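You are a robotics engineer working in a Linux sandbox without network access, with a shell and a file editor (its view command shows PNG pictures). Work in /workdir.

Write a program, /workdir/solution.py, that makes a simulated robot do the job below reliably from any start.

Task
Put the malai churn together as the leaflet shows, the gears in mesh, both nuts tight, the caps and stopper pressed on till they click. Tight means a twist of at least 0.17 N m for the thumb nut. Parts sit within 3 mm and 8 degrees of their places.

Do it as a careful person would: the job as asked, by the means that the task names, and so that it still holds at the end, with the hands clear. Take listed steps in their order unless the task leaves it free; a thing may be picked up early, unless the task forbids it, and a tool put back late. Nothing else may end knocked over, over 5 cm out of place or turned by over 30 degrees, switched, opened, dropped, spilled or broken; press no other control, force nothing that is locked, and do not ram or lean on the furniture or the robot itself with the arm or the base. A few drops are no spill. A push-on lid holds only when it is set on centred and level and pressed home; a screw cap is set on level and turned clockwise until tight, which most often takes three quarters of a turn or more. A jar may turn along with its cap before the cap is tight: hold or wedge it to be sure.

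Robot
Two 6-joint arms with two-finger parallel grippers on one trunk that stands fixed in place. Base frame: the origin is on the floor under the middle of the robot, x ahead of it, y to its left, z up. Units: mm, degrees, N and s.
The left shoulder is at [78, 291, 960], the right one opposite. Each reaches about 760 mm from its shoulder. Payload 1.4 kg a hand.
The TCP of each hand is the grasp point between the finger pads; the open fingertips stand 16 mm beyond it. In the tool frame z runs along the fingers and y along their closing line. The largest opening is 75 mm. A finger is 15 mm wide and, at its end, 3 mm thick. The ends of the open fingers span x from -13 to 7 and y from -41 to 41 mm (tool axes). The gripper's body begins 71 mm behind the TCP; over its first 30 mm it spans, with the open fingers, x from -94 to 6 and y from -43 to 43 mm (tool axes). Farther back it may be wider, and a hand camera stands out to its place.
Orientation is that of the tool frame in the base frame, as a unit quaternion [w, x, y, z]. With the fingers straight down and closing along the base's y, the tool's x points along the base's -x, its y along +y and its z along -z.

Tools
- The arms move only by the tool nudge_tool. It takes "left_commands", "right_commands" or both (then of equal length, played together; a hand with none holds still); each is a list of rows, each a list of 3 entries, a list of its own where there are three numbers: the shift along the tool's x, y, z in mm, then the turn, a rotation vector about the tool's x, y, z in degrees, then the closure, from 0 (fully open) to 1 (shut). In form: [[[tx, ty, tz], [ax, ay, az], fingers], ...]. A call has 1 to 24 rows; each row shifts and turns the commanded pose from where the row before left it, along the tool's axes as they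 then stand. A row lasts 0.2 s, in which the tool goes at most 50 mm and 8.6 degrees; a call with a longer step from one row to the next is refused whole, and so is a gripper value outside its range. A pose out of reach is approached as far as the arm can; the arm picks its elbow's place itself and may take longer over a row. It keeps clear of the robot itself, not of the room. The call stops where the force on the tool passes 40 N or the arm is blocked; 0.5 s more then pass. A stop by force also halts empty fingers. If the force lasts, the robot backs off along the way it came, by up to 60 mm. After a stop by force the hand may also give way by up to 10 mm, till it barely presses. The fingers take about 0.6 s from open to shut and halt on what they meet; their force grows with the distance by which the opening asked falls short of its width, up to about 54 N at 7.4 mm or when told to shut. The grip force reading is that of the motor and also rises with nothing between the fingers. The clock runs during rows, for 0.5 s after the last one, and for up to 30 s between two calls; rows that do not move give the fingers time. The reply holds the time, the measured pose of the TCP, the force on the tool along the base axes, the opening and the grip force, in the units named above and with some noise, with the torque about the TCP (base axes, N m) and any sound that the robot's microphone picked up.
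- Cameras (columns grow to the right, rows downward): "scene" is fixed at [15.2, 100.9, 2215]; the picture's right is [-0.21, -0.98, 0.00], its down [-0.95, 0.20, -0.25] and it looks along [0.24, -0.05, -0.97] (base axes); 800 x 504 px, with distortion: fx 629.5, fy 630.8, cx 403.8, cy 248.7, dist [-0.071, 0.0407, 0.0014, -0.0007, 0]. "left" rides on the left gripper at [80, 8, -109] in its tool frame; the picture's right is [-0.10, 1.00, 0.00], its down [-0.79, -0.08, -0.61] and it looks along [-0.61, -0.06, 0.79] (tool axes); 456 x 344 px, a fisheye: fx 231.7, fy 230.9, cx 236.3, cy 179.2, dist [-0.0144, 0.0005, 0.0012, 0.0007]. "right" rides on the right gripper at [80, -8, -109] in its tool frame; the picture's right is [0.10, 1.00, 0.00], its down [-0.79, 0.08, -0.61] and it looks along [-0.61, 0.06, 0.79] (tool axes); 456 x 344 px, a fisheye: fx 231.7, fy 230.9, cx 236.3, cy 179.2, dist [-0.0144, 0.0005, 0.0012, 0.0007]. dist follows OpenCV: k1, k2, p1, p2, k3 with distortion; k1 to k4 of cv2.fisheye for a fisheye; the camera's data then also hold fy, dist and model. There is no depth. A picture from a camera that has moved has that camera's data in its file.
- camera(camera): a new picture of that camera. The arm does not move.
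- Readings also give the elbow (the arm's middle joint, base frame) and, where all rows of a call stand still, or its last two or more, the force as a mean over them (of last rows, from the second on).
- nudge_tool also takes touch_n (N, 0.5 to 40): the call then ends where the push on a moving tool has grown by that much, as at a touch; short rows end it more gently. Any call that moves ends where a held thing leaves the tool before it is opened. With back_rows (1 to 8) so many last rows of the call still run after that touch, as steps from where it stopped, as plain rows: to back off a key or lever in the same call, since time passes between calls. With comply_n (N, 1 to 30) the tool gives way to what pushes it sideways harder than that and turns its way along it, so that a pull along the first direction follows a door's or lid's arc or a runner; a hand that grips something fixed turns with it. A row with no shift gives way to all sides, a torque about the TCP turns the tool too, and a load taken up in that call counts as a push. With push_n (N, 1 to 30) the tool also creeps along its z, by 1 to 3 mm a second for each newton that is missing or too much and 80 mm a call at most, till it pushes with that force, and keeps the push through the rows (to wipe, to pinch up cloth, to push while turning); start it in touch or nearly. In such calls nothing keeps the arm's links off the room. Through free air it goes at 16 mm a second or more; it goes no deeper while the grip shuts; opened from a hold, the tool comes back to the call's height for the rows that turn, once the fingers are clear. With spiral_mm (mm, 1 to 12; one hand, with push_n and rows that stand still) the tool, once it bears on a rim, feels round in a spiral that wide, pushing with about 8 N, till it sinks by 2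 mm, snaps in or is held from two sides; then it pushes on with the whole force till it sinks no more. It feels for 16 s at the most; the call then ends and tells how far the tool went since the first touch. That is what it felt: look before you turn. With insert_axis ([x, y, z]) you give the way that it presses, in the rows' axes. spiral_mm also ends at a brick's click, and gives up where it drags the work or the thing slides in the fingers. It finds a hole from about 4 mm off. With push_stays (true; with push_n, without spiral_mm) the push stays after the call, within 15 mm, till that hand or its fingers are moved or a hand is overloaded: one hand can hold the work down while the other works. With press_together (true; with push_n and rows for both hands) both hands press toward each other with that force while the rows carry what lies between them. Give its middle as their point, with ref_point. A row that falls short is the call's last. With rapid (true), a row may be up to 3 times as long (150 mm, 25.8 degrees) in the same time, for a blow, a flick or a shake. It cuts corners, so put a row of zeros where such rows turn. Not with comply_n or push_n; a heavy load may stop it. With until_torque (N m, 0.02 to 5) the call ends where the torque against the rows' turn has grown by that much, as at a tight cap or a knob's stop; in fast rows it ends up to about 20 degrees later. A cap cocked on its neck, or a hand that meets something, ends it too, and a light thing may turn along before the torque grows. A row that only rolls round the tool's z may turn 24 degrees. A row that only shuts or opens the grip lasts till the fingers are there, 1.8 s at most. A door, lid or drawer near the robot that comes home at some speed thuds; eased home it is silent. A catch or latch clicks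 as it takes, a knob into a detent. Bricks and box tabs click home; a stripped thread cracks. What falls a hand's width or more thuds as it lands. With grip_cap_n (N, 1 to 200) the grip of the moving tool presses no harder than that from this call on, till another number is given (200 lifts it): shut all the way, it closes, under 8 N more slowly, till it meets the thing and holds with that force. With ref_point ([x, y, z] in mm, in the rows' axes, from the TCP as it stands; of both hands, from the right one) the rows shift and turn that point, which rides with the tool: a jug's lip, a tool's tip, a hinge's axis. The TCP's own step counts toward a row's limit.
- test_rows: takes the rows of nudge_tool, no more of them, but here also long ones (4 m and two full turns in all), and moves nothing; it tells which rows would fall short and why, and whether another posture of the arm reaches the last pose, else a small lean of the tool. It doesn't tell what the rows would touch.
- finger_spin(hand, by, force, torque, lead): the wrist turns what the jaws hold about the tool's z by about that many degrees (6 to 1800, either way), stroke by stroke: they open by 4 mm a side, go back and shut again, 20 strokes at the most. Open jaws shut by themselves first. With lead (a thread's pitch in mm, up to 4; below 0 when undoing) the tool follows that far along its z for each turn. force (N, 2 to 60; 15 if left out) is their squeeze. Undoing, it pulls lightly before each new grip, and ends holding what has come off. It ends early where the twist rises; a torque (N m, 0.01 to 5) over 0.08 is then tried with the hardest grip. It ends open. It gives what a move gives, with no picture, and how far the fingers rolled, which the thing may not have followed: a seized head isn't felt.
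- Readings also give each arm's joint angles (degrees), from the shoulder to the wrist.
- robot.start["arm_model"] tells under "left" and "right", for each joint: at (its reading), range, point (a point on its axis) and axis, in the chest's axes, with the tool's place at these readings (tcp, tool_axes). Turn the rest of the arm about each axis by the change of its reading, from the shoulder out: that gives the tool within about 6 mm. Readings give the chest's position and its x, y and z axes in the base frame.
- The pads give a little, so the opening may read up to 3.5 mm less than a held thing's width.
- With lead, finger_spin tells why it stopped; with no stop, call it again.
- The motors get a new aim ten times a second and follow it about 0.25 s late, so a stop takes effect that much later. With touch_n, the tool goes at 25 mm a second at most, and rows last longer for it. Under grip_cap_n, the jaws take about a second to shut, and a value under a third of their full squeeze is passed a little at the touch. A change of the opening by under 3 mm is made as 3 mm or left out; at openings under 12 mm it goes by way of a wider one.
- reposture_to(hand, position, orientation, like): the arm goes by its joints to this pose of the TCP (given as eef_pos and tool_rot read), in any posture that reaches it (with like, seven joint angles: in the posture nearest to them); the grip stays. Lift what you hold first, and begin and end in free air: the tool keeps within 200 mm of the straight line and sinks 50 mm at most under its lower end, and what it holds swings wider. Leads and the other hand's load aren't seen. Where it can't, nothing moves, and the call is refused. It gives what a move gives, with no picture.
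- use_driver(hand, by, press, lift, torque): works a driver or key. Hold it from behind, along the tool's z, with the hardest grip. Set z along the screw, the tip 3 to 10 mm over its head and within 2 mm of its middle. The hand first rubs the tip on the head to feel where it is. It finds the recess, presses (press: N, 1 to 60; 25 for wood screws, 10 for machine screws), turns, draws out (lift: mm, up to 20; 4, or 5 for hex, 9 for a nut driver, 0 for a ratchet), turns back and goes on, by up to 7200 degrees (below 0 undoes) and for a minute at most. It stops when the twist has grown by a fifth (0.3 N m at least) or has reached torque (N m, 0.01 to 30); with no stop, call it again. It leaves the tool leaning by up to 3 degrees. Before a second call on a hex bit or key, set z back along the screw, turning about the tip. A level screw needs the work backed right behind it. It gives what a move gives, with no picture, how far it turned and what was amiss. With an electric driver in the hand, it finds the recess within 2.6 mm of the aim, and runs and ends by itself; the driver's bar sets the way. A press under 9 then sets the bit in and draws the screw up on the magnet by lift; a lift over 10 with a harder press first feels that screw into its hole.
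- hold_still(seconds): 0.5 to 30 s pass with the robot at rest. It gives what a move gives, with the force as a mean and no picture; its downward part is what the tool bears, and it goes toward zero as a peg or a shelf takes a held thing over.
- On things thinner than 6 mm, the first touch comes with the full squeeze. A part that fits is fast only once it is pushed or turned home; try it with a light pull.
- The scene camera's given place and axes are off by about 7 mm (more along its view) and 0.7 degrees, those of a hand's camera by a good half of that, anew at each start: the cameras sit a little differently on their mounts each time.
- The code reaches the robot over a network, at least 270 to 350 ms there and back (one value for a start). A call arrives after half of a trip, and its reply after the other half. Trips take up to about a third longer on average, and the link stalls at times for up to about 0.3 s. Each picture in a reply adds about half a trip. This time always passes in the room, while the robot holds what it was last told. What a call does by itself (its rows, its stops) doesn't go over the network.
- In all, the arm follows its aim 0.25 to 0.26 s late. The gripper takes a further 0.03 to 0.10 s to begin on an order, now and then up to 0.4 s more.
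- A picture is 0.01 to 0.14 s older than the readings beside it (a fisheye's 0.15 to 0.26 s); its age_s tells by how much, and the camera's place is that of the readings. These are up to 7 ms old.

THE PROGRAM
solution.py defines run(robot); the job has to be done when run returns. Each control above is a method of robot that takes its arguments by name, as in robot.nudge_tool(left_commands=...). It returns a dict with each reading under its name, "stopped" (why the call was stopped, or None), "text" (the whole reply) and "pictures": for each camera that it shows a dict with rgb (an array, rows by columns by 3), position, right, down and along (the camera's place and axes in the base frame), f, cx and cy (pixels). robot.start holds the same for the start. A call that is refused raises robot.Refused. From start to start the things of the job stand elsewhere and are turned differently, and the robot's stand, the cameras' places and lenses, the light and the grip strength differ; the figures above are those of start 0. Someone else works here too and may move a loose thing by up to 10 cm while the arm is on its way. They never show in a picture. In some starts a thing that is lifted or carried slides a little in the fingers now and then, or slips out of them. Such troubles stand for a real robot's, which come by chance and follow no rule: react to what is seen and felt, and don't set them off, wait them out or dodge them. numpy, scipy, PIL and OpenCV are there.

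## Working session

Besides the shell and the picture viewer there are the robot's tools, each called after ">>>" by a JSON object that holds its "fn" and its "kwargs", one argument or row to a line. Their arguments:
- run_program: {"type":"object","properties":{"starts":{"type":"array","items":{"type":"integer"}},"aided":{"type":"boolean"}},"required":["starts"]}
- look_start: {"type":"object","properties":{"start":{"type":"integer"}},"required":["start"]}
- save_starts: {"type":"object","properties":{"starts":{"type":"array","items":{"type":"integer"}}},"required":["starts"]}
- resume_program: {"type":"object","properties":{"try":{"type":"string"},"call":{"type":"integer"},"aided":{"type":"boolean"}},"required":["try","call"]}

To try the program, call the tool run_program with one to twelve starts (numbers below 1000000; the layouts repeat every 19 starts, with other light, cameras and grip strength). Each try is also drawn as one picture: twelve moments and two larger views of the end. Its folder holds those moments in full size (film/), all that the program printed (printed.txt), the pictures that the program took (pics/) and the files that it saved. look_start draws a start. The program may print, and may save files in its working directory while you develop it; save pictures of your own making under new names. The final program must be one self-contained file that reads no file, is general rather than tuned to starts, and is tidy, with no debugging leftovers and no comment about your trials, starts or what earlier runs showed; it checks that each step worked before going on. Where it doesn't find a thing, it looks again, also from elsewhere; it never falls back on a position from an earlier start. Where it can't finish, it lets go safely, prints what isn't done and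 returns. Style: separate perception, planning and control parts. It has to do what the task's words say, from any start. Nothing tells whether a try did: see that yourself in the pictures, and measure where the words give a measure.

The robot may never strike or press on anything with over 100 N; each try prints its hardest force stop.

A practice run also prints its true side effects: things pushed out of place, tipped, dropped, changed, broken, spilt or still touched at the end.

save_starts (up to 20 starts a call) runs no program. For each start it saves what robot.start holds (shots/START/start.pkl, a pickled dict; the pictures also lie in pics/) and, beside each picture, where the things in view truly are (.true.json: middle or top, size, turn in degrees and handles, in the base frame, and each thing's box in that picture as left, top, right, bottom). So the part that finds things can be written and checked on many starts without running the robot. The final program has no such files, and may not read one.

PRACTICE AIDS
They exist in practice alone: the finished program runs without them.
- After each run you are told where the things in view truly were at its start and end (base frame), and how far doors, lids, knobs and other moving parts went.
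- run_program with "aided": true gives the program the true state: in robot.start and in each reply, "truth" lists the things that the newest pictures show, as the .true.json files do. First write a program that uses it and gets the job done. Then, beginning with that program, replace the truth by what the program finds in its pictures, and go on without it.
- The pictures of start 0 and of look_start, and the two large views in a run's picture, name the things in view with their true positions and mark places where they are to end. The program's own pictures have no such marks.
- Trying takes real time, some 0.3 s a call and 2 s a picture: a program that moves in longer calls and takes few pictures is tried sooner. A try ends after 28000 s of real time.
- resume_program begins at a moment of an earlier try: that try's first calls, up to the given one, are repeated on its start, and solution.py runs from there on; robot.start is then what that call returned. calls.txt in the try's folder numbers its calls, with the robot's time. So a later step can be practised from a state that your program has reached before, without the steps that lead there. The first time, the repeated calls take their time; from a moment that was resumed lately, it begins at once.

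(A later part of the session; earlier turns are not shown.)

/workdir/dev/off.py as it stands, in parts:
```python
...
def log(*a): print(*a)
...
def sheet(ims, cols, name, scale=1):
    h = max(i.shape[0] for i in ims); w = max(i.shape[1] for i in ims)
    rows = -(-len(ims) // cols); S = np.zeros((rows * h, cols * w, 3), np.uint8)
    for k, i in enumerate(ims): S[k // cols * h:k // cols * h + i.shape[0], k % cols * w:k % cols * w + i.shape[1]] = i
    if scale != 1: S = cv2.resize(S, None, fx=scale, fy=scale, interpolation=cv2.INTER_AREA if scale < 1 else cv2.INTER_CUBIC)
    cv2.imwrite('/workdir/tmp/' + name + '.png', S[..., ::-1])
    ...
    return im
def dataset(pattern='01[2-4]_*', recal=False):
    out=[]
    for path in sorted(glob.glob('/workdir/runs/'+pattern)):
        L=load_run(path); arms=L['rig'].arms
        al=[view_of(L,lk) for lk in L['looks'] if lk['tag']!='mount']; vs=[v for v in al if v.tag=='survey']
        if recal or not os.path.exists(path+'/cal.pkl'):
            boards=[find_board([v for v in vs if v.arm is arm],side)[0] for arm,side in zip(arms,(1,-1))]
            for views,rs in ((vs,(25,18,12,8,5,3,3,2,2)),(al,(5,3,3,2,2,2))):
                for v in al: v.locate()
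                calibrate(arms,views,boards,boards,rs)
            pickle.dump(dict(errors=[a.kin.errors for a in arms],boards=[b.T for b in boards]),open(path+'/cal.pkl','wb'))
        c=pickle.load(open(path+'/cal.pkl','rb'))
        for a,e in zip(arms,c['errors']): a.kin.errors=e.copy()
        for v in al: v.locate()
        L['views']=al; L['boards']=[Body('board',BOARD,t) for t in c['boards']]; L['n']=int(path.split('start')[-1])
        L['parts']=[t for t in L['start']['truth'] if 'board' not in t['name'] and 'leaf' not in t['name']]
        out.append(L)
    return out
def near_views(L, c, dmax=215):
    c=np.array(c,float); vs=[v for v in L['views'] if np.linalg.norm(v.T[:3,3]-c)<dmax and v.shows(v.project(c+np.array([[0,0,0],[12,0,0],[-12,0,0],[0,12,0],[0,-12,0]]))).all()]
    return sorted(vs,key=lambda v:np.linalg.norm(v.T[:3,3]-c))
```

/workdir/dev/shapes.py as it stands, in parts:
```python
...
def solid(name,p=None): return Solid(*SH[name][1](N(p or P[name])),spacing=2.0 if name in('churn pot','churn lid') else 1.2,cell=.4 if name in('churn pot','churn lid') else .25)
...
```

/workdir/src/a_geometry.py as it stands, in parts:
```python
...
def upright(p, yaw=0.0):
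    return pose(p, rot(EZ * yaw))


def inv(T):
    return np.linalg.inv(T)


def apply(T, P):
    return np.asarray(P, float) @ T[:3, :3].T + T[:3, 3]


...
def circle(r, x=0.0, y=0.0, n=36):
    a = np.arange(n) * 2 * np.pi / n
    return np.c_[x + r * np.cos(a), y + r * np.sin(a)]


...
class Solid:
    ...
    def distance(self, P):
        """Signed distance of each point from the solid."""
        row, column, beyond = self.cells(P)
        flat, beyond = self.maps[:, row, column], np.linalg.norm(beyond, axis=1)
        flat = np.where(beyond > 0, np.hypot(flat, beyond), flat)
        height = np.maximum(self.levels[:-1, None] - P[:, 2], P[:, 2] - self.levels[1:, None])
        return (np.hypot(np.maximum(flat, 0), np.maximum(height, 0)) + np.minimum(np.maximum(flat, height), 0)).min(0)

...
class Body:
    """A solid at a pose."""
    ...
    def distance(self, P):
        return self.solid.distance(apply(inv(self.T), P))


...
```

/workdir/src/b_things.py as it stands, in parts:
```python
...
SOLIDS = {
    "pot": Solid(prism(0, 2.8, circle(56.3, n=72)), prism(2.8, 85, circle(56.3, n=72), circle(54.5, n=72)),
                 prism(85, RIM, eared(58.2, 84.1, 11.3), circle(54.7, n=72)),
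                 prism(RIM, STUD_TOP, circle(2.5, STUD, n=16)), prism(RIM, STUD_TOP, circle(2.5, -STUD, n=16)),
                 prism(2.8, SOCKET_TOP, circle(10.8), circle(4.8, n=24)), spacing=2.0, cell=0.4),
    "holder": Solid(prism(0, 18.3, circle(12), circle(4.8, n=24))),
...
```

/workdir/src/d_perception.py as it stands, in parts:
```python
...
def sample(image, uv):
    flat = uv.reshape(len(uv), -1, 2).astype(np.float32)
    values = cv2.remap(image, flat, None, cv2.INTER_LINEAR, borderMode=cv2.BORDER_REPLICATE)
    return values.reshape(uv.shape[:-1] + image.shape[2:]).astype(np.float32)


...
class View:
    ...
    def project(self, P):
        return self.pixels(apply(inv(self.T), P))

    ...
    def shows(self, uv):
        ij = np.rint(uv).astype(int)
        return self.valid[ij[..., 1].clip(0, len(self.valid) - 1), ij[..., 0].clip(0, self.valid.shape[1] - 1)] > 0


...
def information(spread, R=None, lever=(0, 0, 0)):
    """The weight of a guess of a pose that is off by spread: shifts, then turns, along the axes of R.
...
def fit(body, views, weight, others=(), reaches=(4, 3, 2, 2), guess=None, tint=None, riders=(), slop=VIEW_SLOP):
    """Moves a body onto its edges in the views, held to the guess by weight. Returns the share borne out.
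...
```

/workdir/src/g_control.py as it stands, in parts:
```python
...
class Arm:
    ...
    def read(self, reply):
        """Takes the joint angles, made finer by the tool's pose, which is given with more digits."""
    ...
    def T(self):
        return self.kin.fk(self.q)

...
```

View /workdir/tmp/v1.png

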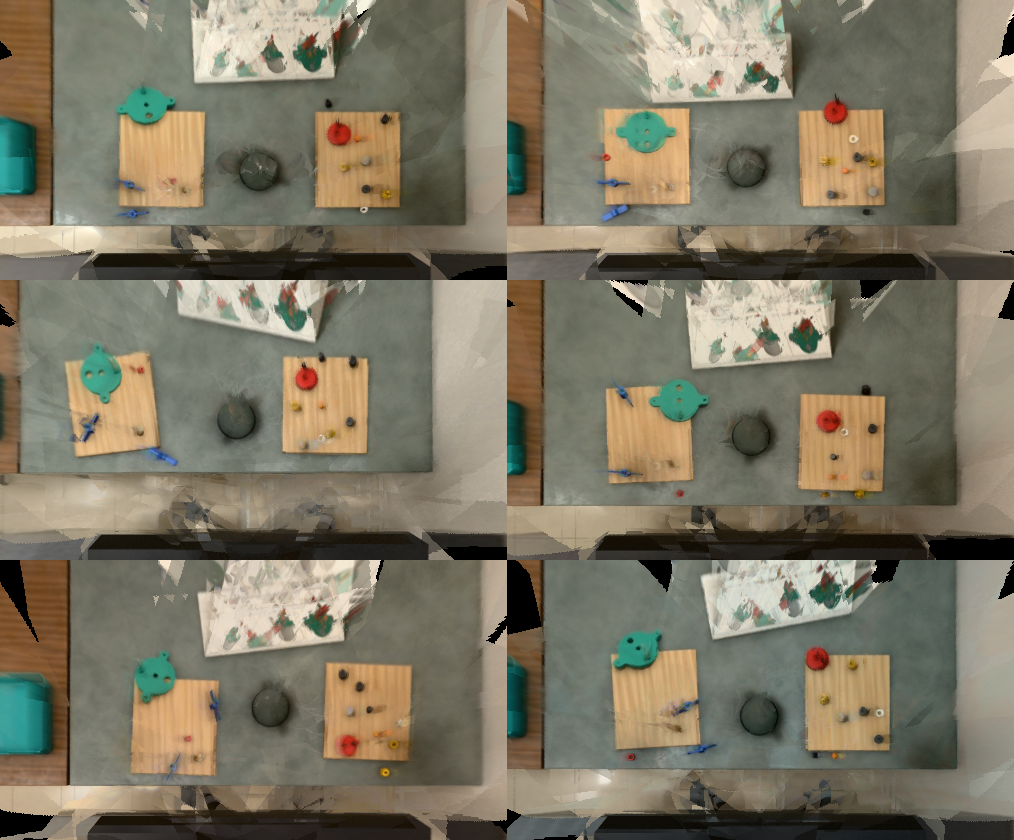

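```bash
cd /workdir && cat >> dev/off.py <<'E'
AB = {'churn pot':'pot','churn spindle':'spindle','churn paddle':'paddle','paddle spacer':'spacer','churn lid':'lid','brass bush':'bush','small gear':'gear','thrust ring':'ring','crank gear':'crank','axle cap':'axle cap','spindle cap':'spindle cap','filler stopper':'stopper','thumb nut':'nut'}
E
cat > dev/c1.py <<'E'
exec(open('/workdir/dev/off.py').read())
D=dataset(); S={}
lg=lambda v: np.log(v.light.astype(np.float32)/65535+0.004)
f=lambda c: np.stack([c[...,0]-c[...,1],c[...,2]-c[...,1],c[...,1]],-1)
for L in D:
    ref={}
    for arm,b in zip(L['rig'].arms,L['boards']):
        vs=[v for v in L['views'] if v.tag=='survey' and v.arm is arm]
        g=np.stack(np.meshgrid(np.linspace(-120,120,20),np.linspace(-110,110,20),[10.]),-1).reshape(-1,3); P=apply(b.T,g)
        per=[np.median(sample(lg(v),v.project(P)[:,None])[:,0][v.shows(v.project(P))],0) for v in vs if v.shows(v.project(P)).sum()>100]
        ref[arm]=np.median(per,0)
        pot=[t for t in L['parts'] if 'pot' in t['name']][0]['centre']
        P=np.array([[pot[0]+dx,pot[1]+dy,740.] for dx in (-150,-130,120,140) for dy in range(-90,91,20)])
        tb=np.array([np.median(sample(lg(v),v.project(P)[:,None])[:,0][v.shows(v.project(P))],0) for v in vs if v.shows(v.project(P)).sum()>10])
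        print(L['n'],arm.hand[0],'wood',f(ref[arm]),'sd',f(np.array(per)).std(0),'table',f(np.median(tb,0)-ref[arm]),f(tb).std(0))
    for t in L['parts']:
        n=AB[t['name']]
        if t.get('tilt',0)>1 or n in('pot','spindle'): continue
        z=750 if t['foot_top_z'][0]>745 else 740; vs=near_views(L,t['centre'],400)
        B=Body(n,SOLIDS[n],upright(t['centre'][:2]+[z],t['yaw']+(90 if n=='gear' else 0)))
        if fit(B,vs[:4],information([2,2,.3,.3,.3,3]),L['boards'])<.3: continue
        s=B.solid; rng=np.random.default_rng(0); Q=rng.uniform(s.low,s.high,(3000,3)); Q=Q[(s.distance(Q)<-1.2)]
        if n=='crank': Q=Q[Q[:,2]<9]
        for v in vs:
            uv=v.project(apply(B.T,Q)); uv=uv[v.shows(uv)][:60]
            if len(uv)>10: S.setdefault(n,[]).append(np.c_[f(sample(lg(v),uv[:,None])[:,0]-ref[v.arm]),np.full(len(uv),np.linalg.norm(v.T[:3,3]-B.middle)),np.full(len(uv),L['n'])])
im=np.full((700,1400,3),255,np.uint8); cols=dict(paddle=(0,0,255),spacer=(255,0,0),lid=(0,180,150),ring=(255,0,255),bush=(150,100,0),stopper=(120,120,255),nut=(0,0,0),crank=(130,0,0),gear=(220,220,0)); cols['spindle cap']=(255,128,0); cols['axle cap']=(0,128,0)
for n,r in S.items():
    a=np.vstack(r); m=np.array([np.median(x,0) for x in r]); print(n,len(r),'pix',np.percentile(a[:,:3],[5,50,95],axis=0).T.round(2).tolist(),'| views sd',m[:,:3].std(0))
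    for p in m:
        cv2.circle(im,(int(350+p[0]*110),int(300-p[1]*110)),2,cols[n],-1); cv2.circle(im,(int(1050+p[1]*110),int(250-p[2]*130)),2,cols[n],-1)
cv2.circle(im,(350,300),6,(0,0,0),1); cv2.circle(im,(1050,250),6,(0,0,0),1)
sheet([im],1,'v1',.8); pickle.dump(S,open('/workdir/tmp/col.pkl','wb'))
E
python3 dev/c1.py
```

```text
0 l wood [ 0.43 -0.72 -0.88] sd [0.03 0.05 0.13] table [-0.53  0.48 -0.78] [0.03 0.03 0.09]
0 r wood [ 0.48 -0.76 -0.9 ] sd [0.03 0.05 0.16] table [-0.56  0.57 -0.44] [0.01 0.01 0.05]
1 l wood [ 0.44 -0.75 -0.75] sd [0.01 0.06 0.15] table [-0.58  0.48 -1.03] [0.02 0.01 0.19]
1 r wood [ 0.6  -0.97 -1.51] sd [0.03 0.07 0.22] table [-0.6   0.7  -0.04] [0.01 0.02 0.14]
3 l wood [ 0.4  -0.62 -1.09] sd [0.03 0.09 0.12] table [-0.57  0.49 -0.91] [0.02 0.02 0.12]
3 r wood [ 0.4  -0.68 -1.28] sd [0.02 0.04 0.11] table [-0.57  0.56 -0.55] [0.01 0.01 0.14]
4 l wood [ 0.38 -0.67 -0.88] sd [0.09 0.04 0.16] table [-0.45  0.41 -0.54] [0.01 0.01 0.28]
4 r wood [ 0.52 -0.83 -1.19] sd [0.04 0.07 0.23] table [-0.55  0.59 -0.23] [0.01 0.02 0.1 ]
10 l wood [ 0.37 -0.76 -0.93] sd [0.07 0.07 0.31] table [-0.42  0.4  -0.92] [0.02 0.02 0.24]
10 r wood [ 0.55 -1.02 -1.45] sd [0.05 0.15 0.25] table [-0.58  0.72 -0.3 ] [0.01 0.03 0.15]
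11 l wood [ 0.48 -0.7  -0.9 ] sd [0.02 0.02 0.15] table [-0.6   0.47 -0.81] [0.01 0.02 0.1 ]
11 r wood [ 0.46 -0.73 -0.84] sd [0.02 0.04 0.14] table [-0.56  0.57 -0.44] [0.   0.02 0.1 ]
2 l wood [ 0.47 -0.65 -1.49] sd [0.03 0.03 0.33] table [-0.45  0.42 -0.81] [0.14 0.09 0.41]
2 r wood [ 0.52 -0.72 -1.41] sd [0.04 0.08 0.21] table [-0.59  0.54 -0.38] [0.   0.01 0.11]
5 l wood [ 0.49 -0.77 -1.01] sd [0.05 0.05 0.17] table [-0.57  0.46 -0.92] [0.01 0.02 0.2 ]
5 r wood [ 0.58 -0.83 -1.23] sd [0.04 0.09 0.23] table [-0.57  0.59 -0.39] [0.01 0.02 0.06]
6 l wood [ 0.46 -0.57 -0.74] sd [0.07 0.06 0.17] table [-0.56  0.4  -0.74] [0.01 0.01 0.16]
6 r wood [ 0.38 -0.64 -1.  ] sd [0.07 0.08 0.2 ] table [-0.56  0.54 -0.27] [0.01 0.02 0.09]
7 l wood [ 0.54 -0.67 -1.07] sd [0.02 0.04 0.17] table [-0.55  0.43 -0.76] [0.01 0.01 0.12]
7 r wood [ 0.66 -0.94 -1.21] sd [0.03 0.04 0.23] table [-0.59  0.68 -0.28] [0.01 0.03 0.19]
8 l wood [ 0.49 -0.74 -0.81] sd [0.05 0.05 0.23] table [-0.56  0.39 -0.61] [0.01 0.01 0.2 ]
8 r wood [ 0.57 -0.87 -0.97] sd [0.03 0.07 0.24] table [-0.56  0.57 -0.2 ] [0.01 0.01 0.13]
9 l wood [ 0.47 -0.69 -0.98] sd [0.02 0.04 0.19] table [-0.59  0.49 -0.82] [0.02 0.01 0.1 ]
9 r wood [ 0.31 -0.71 -1.06] sd [0.05 0.06 0.29] table [-0.57  0.64 -0.42] [0.   0.02 0.07]
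13 l wood [ 0.48 -0.7  -0.87] sd [0.04 0.04 0.12] table [-0.55  0.47 -0.85] [0.01 0.02 0.22]
13 r wood [ 0.55 -0.82 -1.33] sd [0.02 0.04 0.07] table [-0.57  0.63 -0.32] [0.01 0.01 0.11]
4 l wood [ 0.39 -0.66 -0.88] sd [0.08 0.04 0.16] table [-0.44  0.41 -0.55] [0.01 0.02 0.28]
4 r wood [ 0.53 -0.83 -1.19] sd [0.04 0.06 0.25] table [-0.55  0.59 -0.22] [0.02 0.02 0.1 ]
spacer 124 pix [[0.5, 1.91, 2.68], [-0.25, 0.18, 0.6], [-4.21, -2.56, -0.73]] | views sd [0.63 0.22 0.9 ]
lid 115 pix [[-2.81, -2.33, -1.26], [0.07, 0.28, 0.39], [-1.61, -0.24, 0.25]] | views sd [0.24 0.07 0.44]
bush 171 pix [[-0.12, 0.17, 0.58], [-2.76, -2.15, -0.12], [-2.3, -0.67, 0.79]] | views sd [0.14 0.65 0.65]
ring 222 pix [[-0.49, -0.39, -0.28], [0.3, 0.53, 0.69], [-0.67, 0.62, 1.08]] | views sd [0.05 0.09 0.43]
axle cap 181 pix [[-0.46, -0.15, 0.15], [-0.09, 0.41, 0.69], [-4.16, -3.33, -1.54]] | views sd [0.12 0.15 0.61]
spindle cap 198 pix [[0.54, 0.89, 1.14], [-2.28, -1.32, -0.27], [-2.72, -1.1, -0.14]] | views sd [0.14 0.47 0.59]
stopper 163 pix [[-0.53, -0.47, -0.11], [0.19, 0.72, 0.87], [-2.51, -0.16, 0.4]] | views sd [0.06 0.1  0.6 ]
nut 410 pix [[-0.5, -0.31, 0.1], [0.06, 0.51, 0.74], [-4.16, -2.98, -1.26]] | views sd [0.12 0.13 0.77]
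paddle 205 pix [[-2.05, -1.23, -0.39], [1.24, 1.85, 2.25], [-4.1, -1.87, -0.42]] | views sd [0.34 0.23 0.9 ]
gear 186 pix [[-0.06, 0.14, 0.43], [-3.06, -1.92, -0.49], [-2.57, -0.63, 0.51]] | views sd [0.11 0.64 0.59]
crank 214 pix [[0.3, 2.31, 2.91], [-0.15, 0.24, 0.74], [-4.19, -2.86, -1.55]] | views sd [0.43 0.2  0.58]
```

```bash
cd /workdir && sed -i "s/01\[2-4\]_\*/01[23]_*/" dev/off.py && cat > dev/c1.py <<'E'
exec(open('/workdir/dev/off.py').read())
D=dataset(); S={}
def feats(v,white):
    c=(v.light.astype(np.float32)/65535/white*0.2)**(1/2.2)
    s=c.sum(2)+0.12; g=c.mean(2)
    bg=cv2.resize(cv2.medianBlur(cv2.resize(np.clip(g*200,0,255).astype(np.uint8),None,fx=.25,fy=.25,interpolation=cv2.INTER_AREA),25),g.shape[::-1]).astype(np.float32)/200
    return np.dstack([(c[...,0]-c[...,1])/s,(c[...,2]-c[...,1])/s,np.log((g+.03)/(bg+.03)),g])
for L in D:
    ref={}; F={}
    pot=[t for t in L['parts'] if 'pot' in t['name']][0]['centre']
    PT=np.array([[pot[0]+dx,pot[1]+dy,740.] for dx in (-150,-130,120,140) for dy in range(-90,91,20)])
    for arm,b in zip(L['rig'].arms,L['boards']):
        vs=[v for v in L['views'] if v.tag=='survey' and v.arm is arm]
        ref[arm]=np.median(np.vstack([sample(v.light,v.project(PT)[:,None])[:,0][v.shows(v.project(PT))] for v in vs if v.shows(v.project(PT)).any()]),0)/65535
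    for v in L['views']: F[v]=feats(v,ref[v.arm])
    rng=np.random.default_rng(0); C=np.array([t['centre'][:2] for t in L['parts']]); Rr=np.array([max(t['size'][:2])/2+(70 if 'pot' in t['name'] else 14) for t in L['parts']])
    Q=np.c_[rng.uniform(pot[0]-185,pot[0]+175,1500),rng.uniform(pot[1]-520,pot[1]+480,1500),np.full(1500,745.)]; Q=Q[(cdist(Q[:,:2],C)>Rr).all(1)]
    d=np.min([b.solid.distance(apply(inv(b.T),Q)*[1,1,0]+[0,0,5]) for b in L['boards']],0)
    for n,Qs in (('wood',Q[d<-4]),('table',Q[d>8])):
        for v in L['views']:
            Qv=Qs[np.linalg.norm(Qs-v.T[:3,3],axis=1)<400]; uv=v.project(Qv); uv=uv[v.shows(uv)][:12]
            if len(uv): S.setdefault(n,[]).append(sample(F[v],uv[:,None])[:,0])
    for t in L['parts']:
        n=AB[t['name']]
        if t.get('tilt',0)>1 or n in('pot','spindle'): continue
        z=750 if t['foot_top_z'][0]>745 else 740; vs=near_views(L,t['centre'],400)
        B=Body(n,SOLIDS[n],upright(t['centre'][:2]+[z],t['yaw']+(90 if n=='gear' else 0)))
        if fit(B,vs[:4],information([2,2,.3,.3,.3,3]),L['boards'])<.3: continue
        s=B.solid; Q=rng.uniform(s.low,s.high,(3000,3)); Q=Q[(s.distance(Q)<-1.2)]
        if n=='crank': Q=Q[Q[:,2]<9]
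        for v in vs:
            uv=v.project(apply(B.T,Q)); uv=uv[v.shows(uv)][:30]
            if len(uv)>10: S.setdefault(n,[]).append(sample(F[v],uv[:,None])[:,0])
im=np.full((700,1500,3),255,np.uint8); cols=dict(wood=(220,190,150),table=(150,255,150),paddle=(0,0,255),spacer=(255,0,0),lid=(0,180,150),ring=(255,0,255),bush=(150,100,0),stopper=(120,120,255),nut=(0,0,0),crank=(130,0,0),gear=(220,220,0)); cols['spindle cap']=(255,128,0); cols['axle cap']=(60,60,60)
pts=[]
for n,r in S.items():
    a=np.vstack(r); print(n,len(a),np.percentile(a,[5,50,95],axis=0).T.round(3).tolist()); pts+=[(p,n) for p in a[rng.permutation(len(a))[:1200]]]
for k in rng.permutation(len(pts)):
    p,n=pts[k]; cv2.circle(im,(int(330+p[0]*900),int(280-p[1]*900)),1,cols[n],-1)
    if abs(p[0]-.03)<.075 and abs(p[1])<.08:
        cv2.circle(im,(int(1000+p[0]*4000),int(150-p[1]*2000)),1,cols[n],-1); cv2.circle(im,(int(1150+p[1]*4000),int(450-p[2]*130)),1,cols[n],-1)
sheet([im],1,'v1',.8); pickle.dump(S,open('/workdir/tmp/col.pkl','wb'))
E
python3 dev/c1.py
```

```text
wood 8081 [[0.075, 0.093, 0.127], [-0.136, -0.076, -0.048], [-0.122, 0.075, 0.33], [0.316, 0.605, 0.816]]
table 8323 [[-0.005, 0.002, 0.039], [-0.058, -0.005, 0.011], [-0.279, 0.002, 0.178], [0.209, 0.453, 0.623]]
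spacer 3150 [[0.151, 0.403, 0.575], [-0.09, -0.036, 0.014], [-1.175, -0.415, 0.041], [0.132, 0.331, 0.665]]
lid 3120 [[-0.286, -0.228, -0.083], [-0.063, -0.025, -0.008], [-0.527, -0.038, 0.054], [0.253, 0.487, 0.597]]
bush 4770 [[0.076, 0.146, 0.227], [-0.339, -0.288, -0.106], [-0.782, -0.235, 0.248], [0.187, 0.355, 0.774]]
ring 6390 [[0.014, 0.027, 0.045], [-0.038, -0.008, 0.004], [-0.045, 0.429, 0.647], [0.41, 0.768, 0.968]]
axle cap 5310 [[0.015, 0.087, 0.164], [-0.185, -0.089, 0.007], [-1.921, -1.254, -0.577], [0.04, 0.103, 0.305]]
spindle cap 5490 [[0.181, 0.271, 0.326], [-0.254, -0.2, -0.088], [-0.907, -0.153, 0.212], [0.168, 0.38, 0.595]]
stopper 4680 [[0.008, 0.014, 0.073], [-0.072, 0.017, 0.026], [-0.913, 0.072, 0.276], [0.169, 0.537, 0.687]]
nut 11700 [[0.006, 0.046, 0.152], [-0.174, -0.037, 0.015], [-1.815, -1.084, -0.526], [0.04, 0.122, 0.306]]
paddle 5520 [[-0.169, -0.094, 0.012], [0.13, 0.249, 0.346], [-1.412, -0.265, 0.105], [0.097, 0.352, 0.663]]
gear 5010 [[0.087, 0.138, 0.195], [-0.351, -0.283, -0.145], [-1.087, -0.257, 0.278], [0.143, 0.357, 0.657]]
crank 6210 [[0.211, 0.477, 0.578], [-0.107, -0.042, -0.003], [-1.54, -0.312, 0.004], [0.069, 0.303, 0.438]]
```

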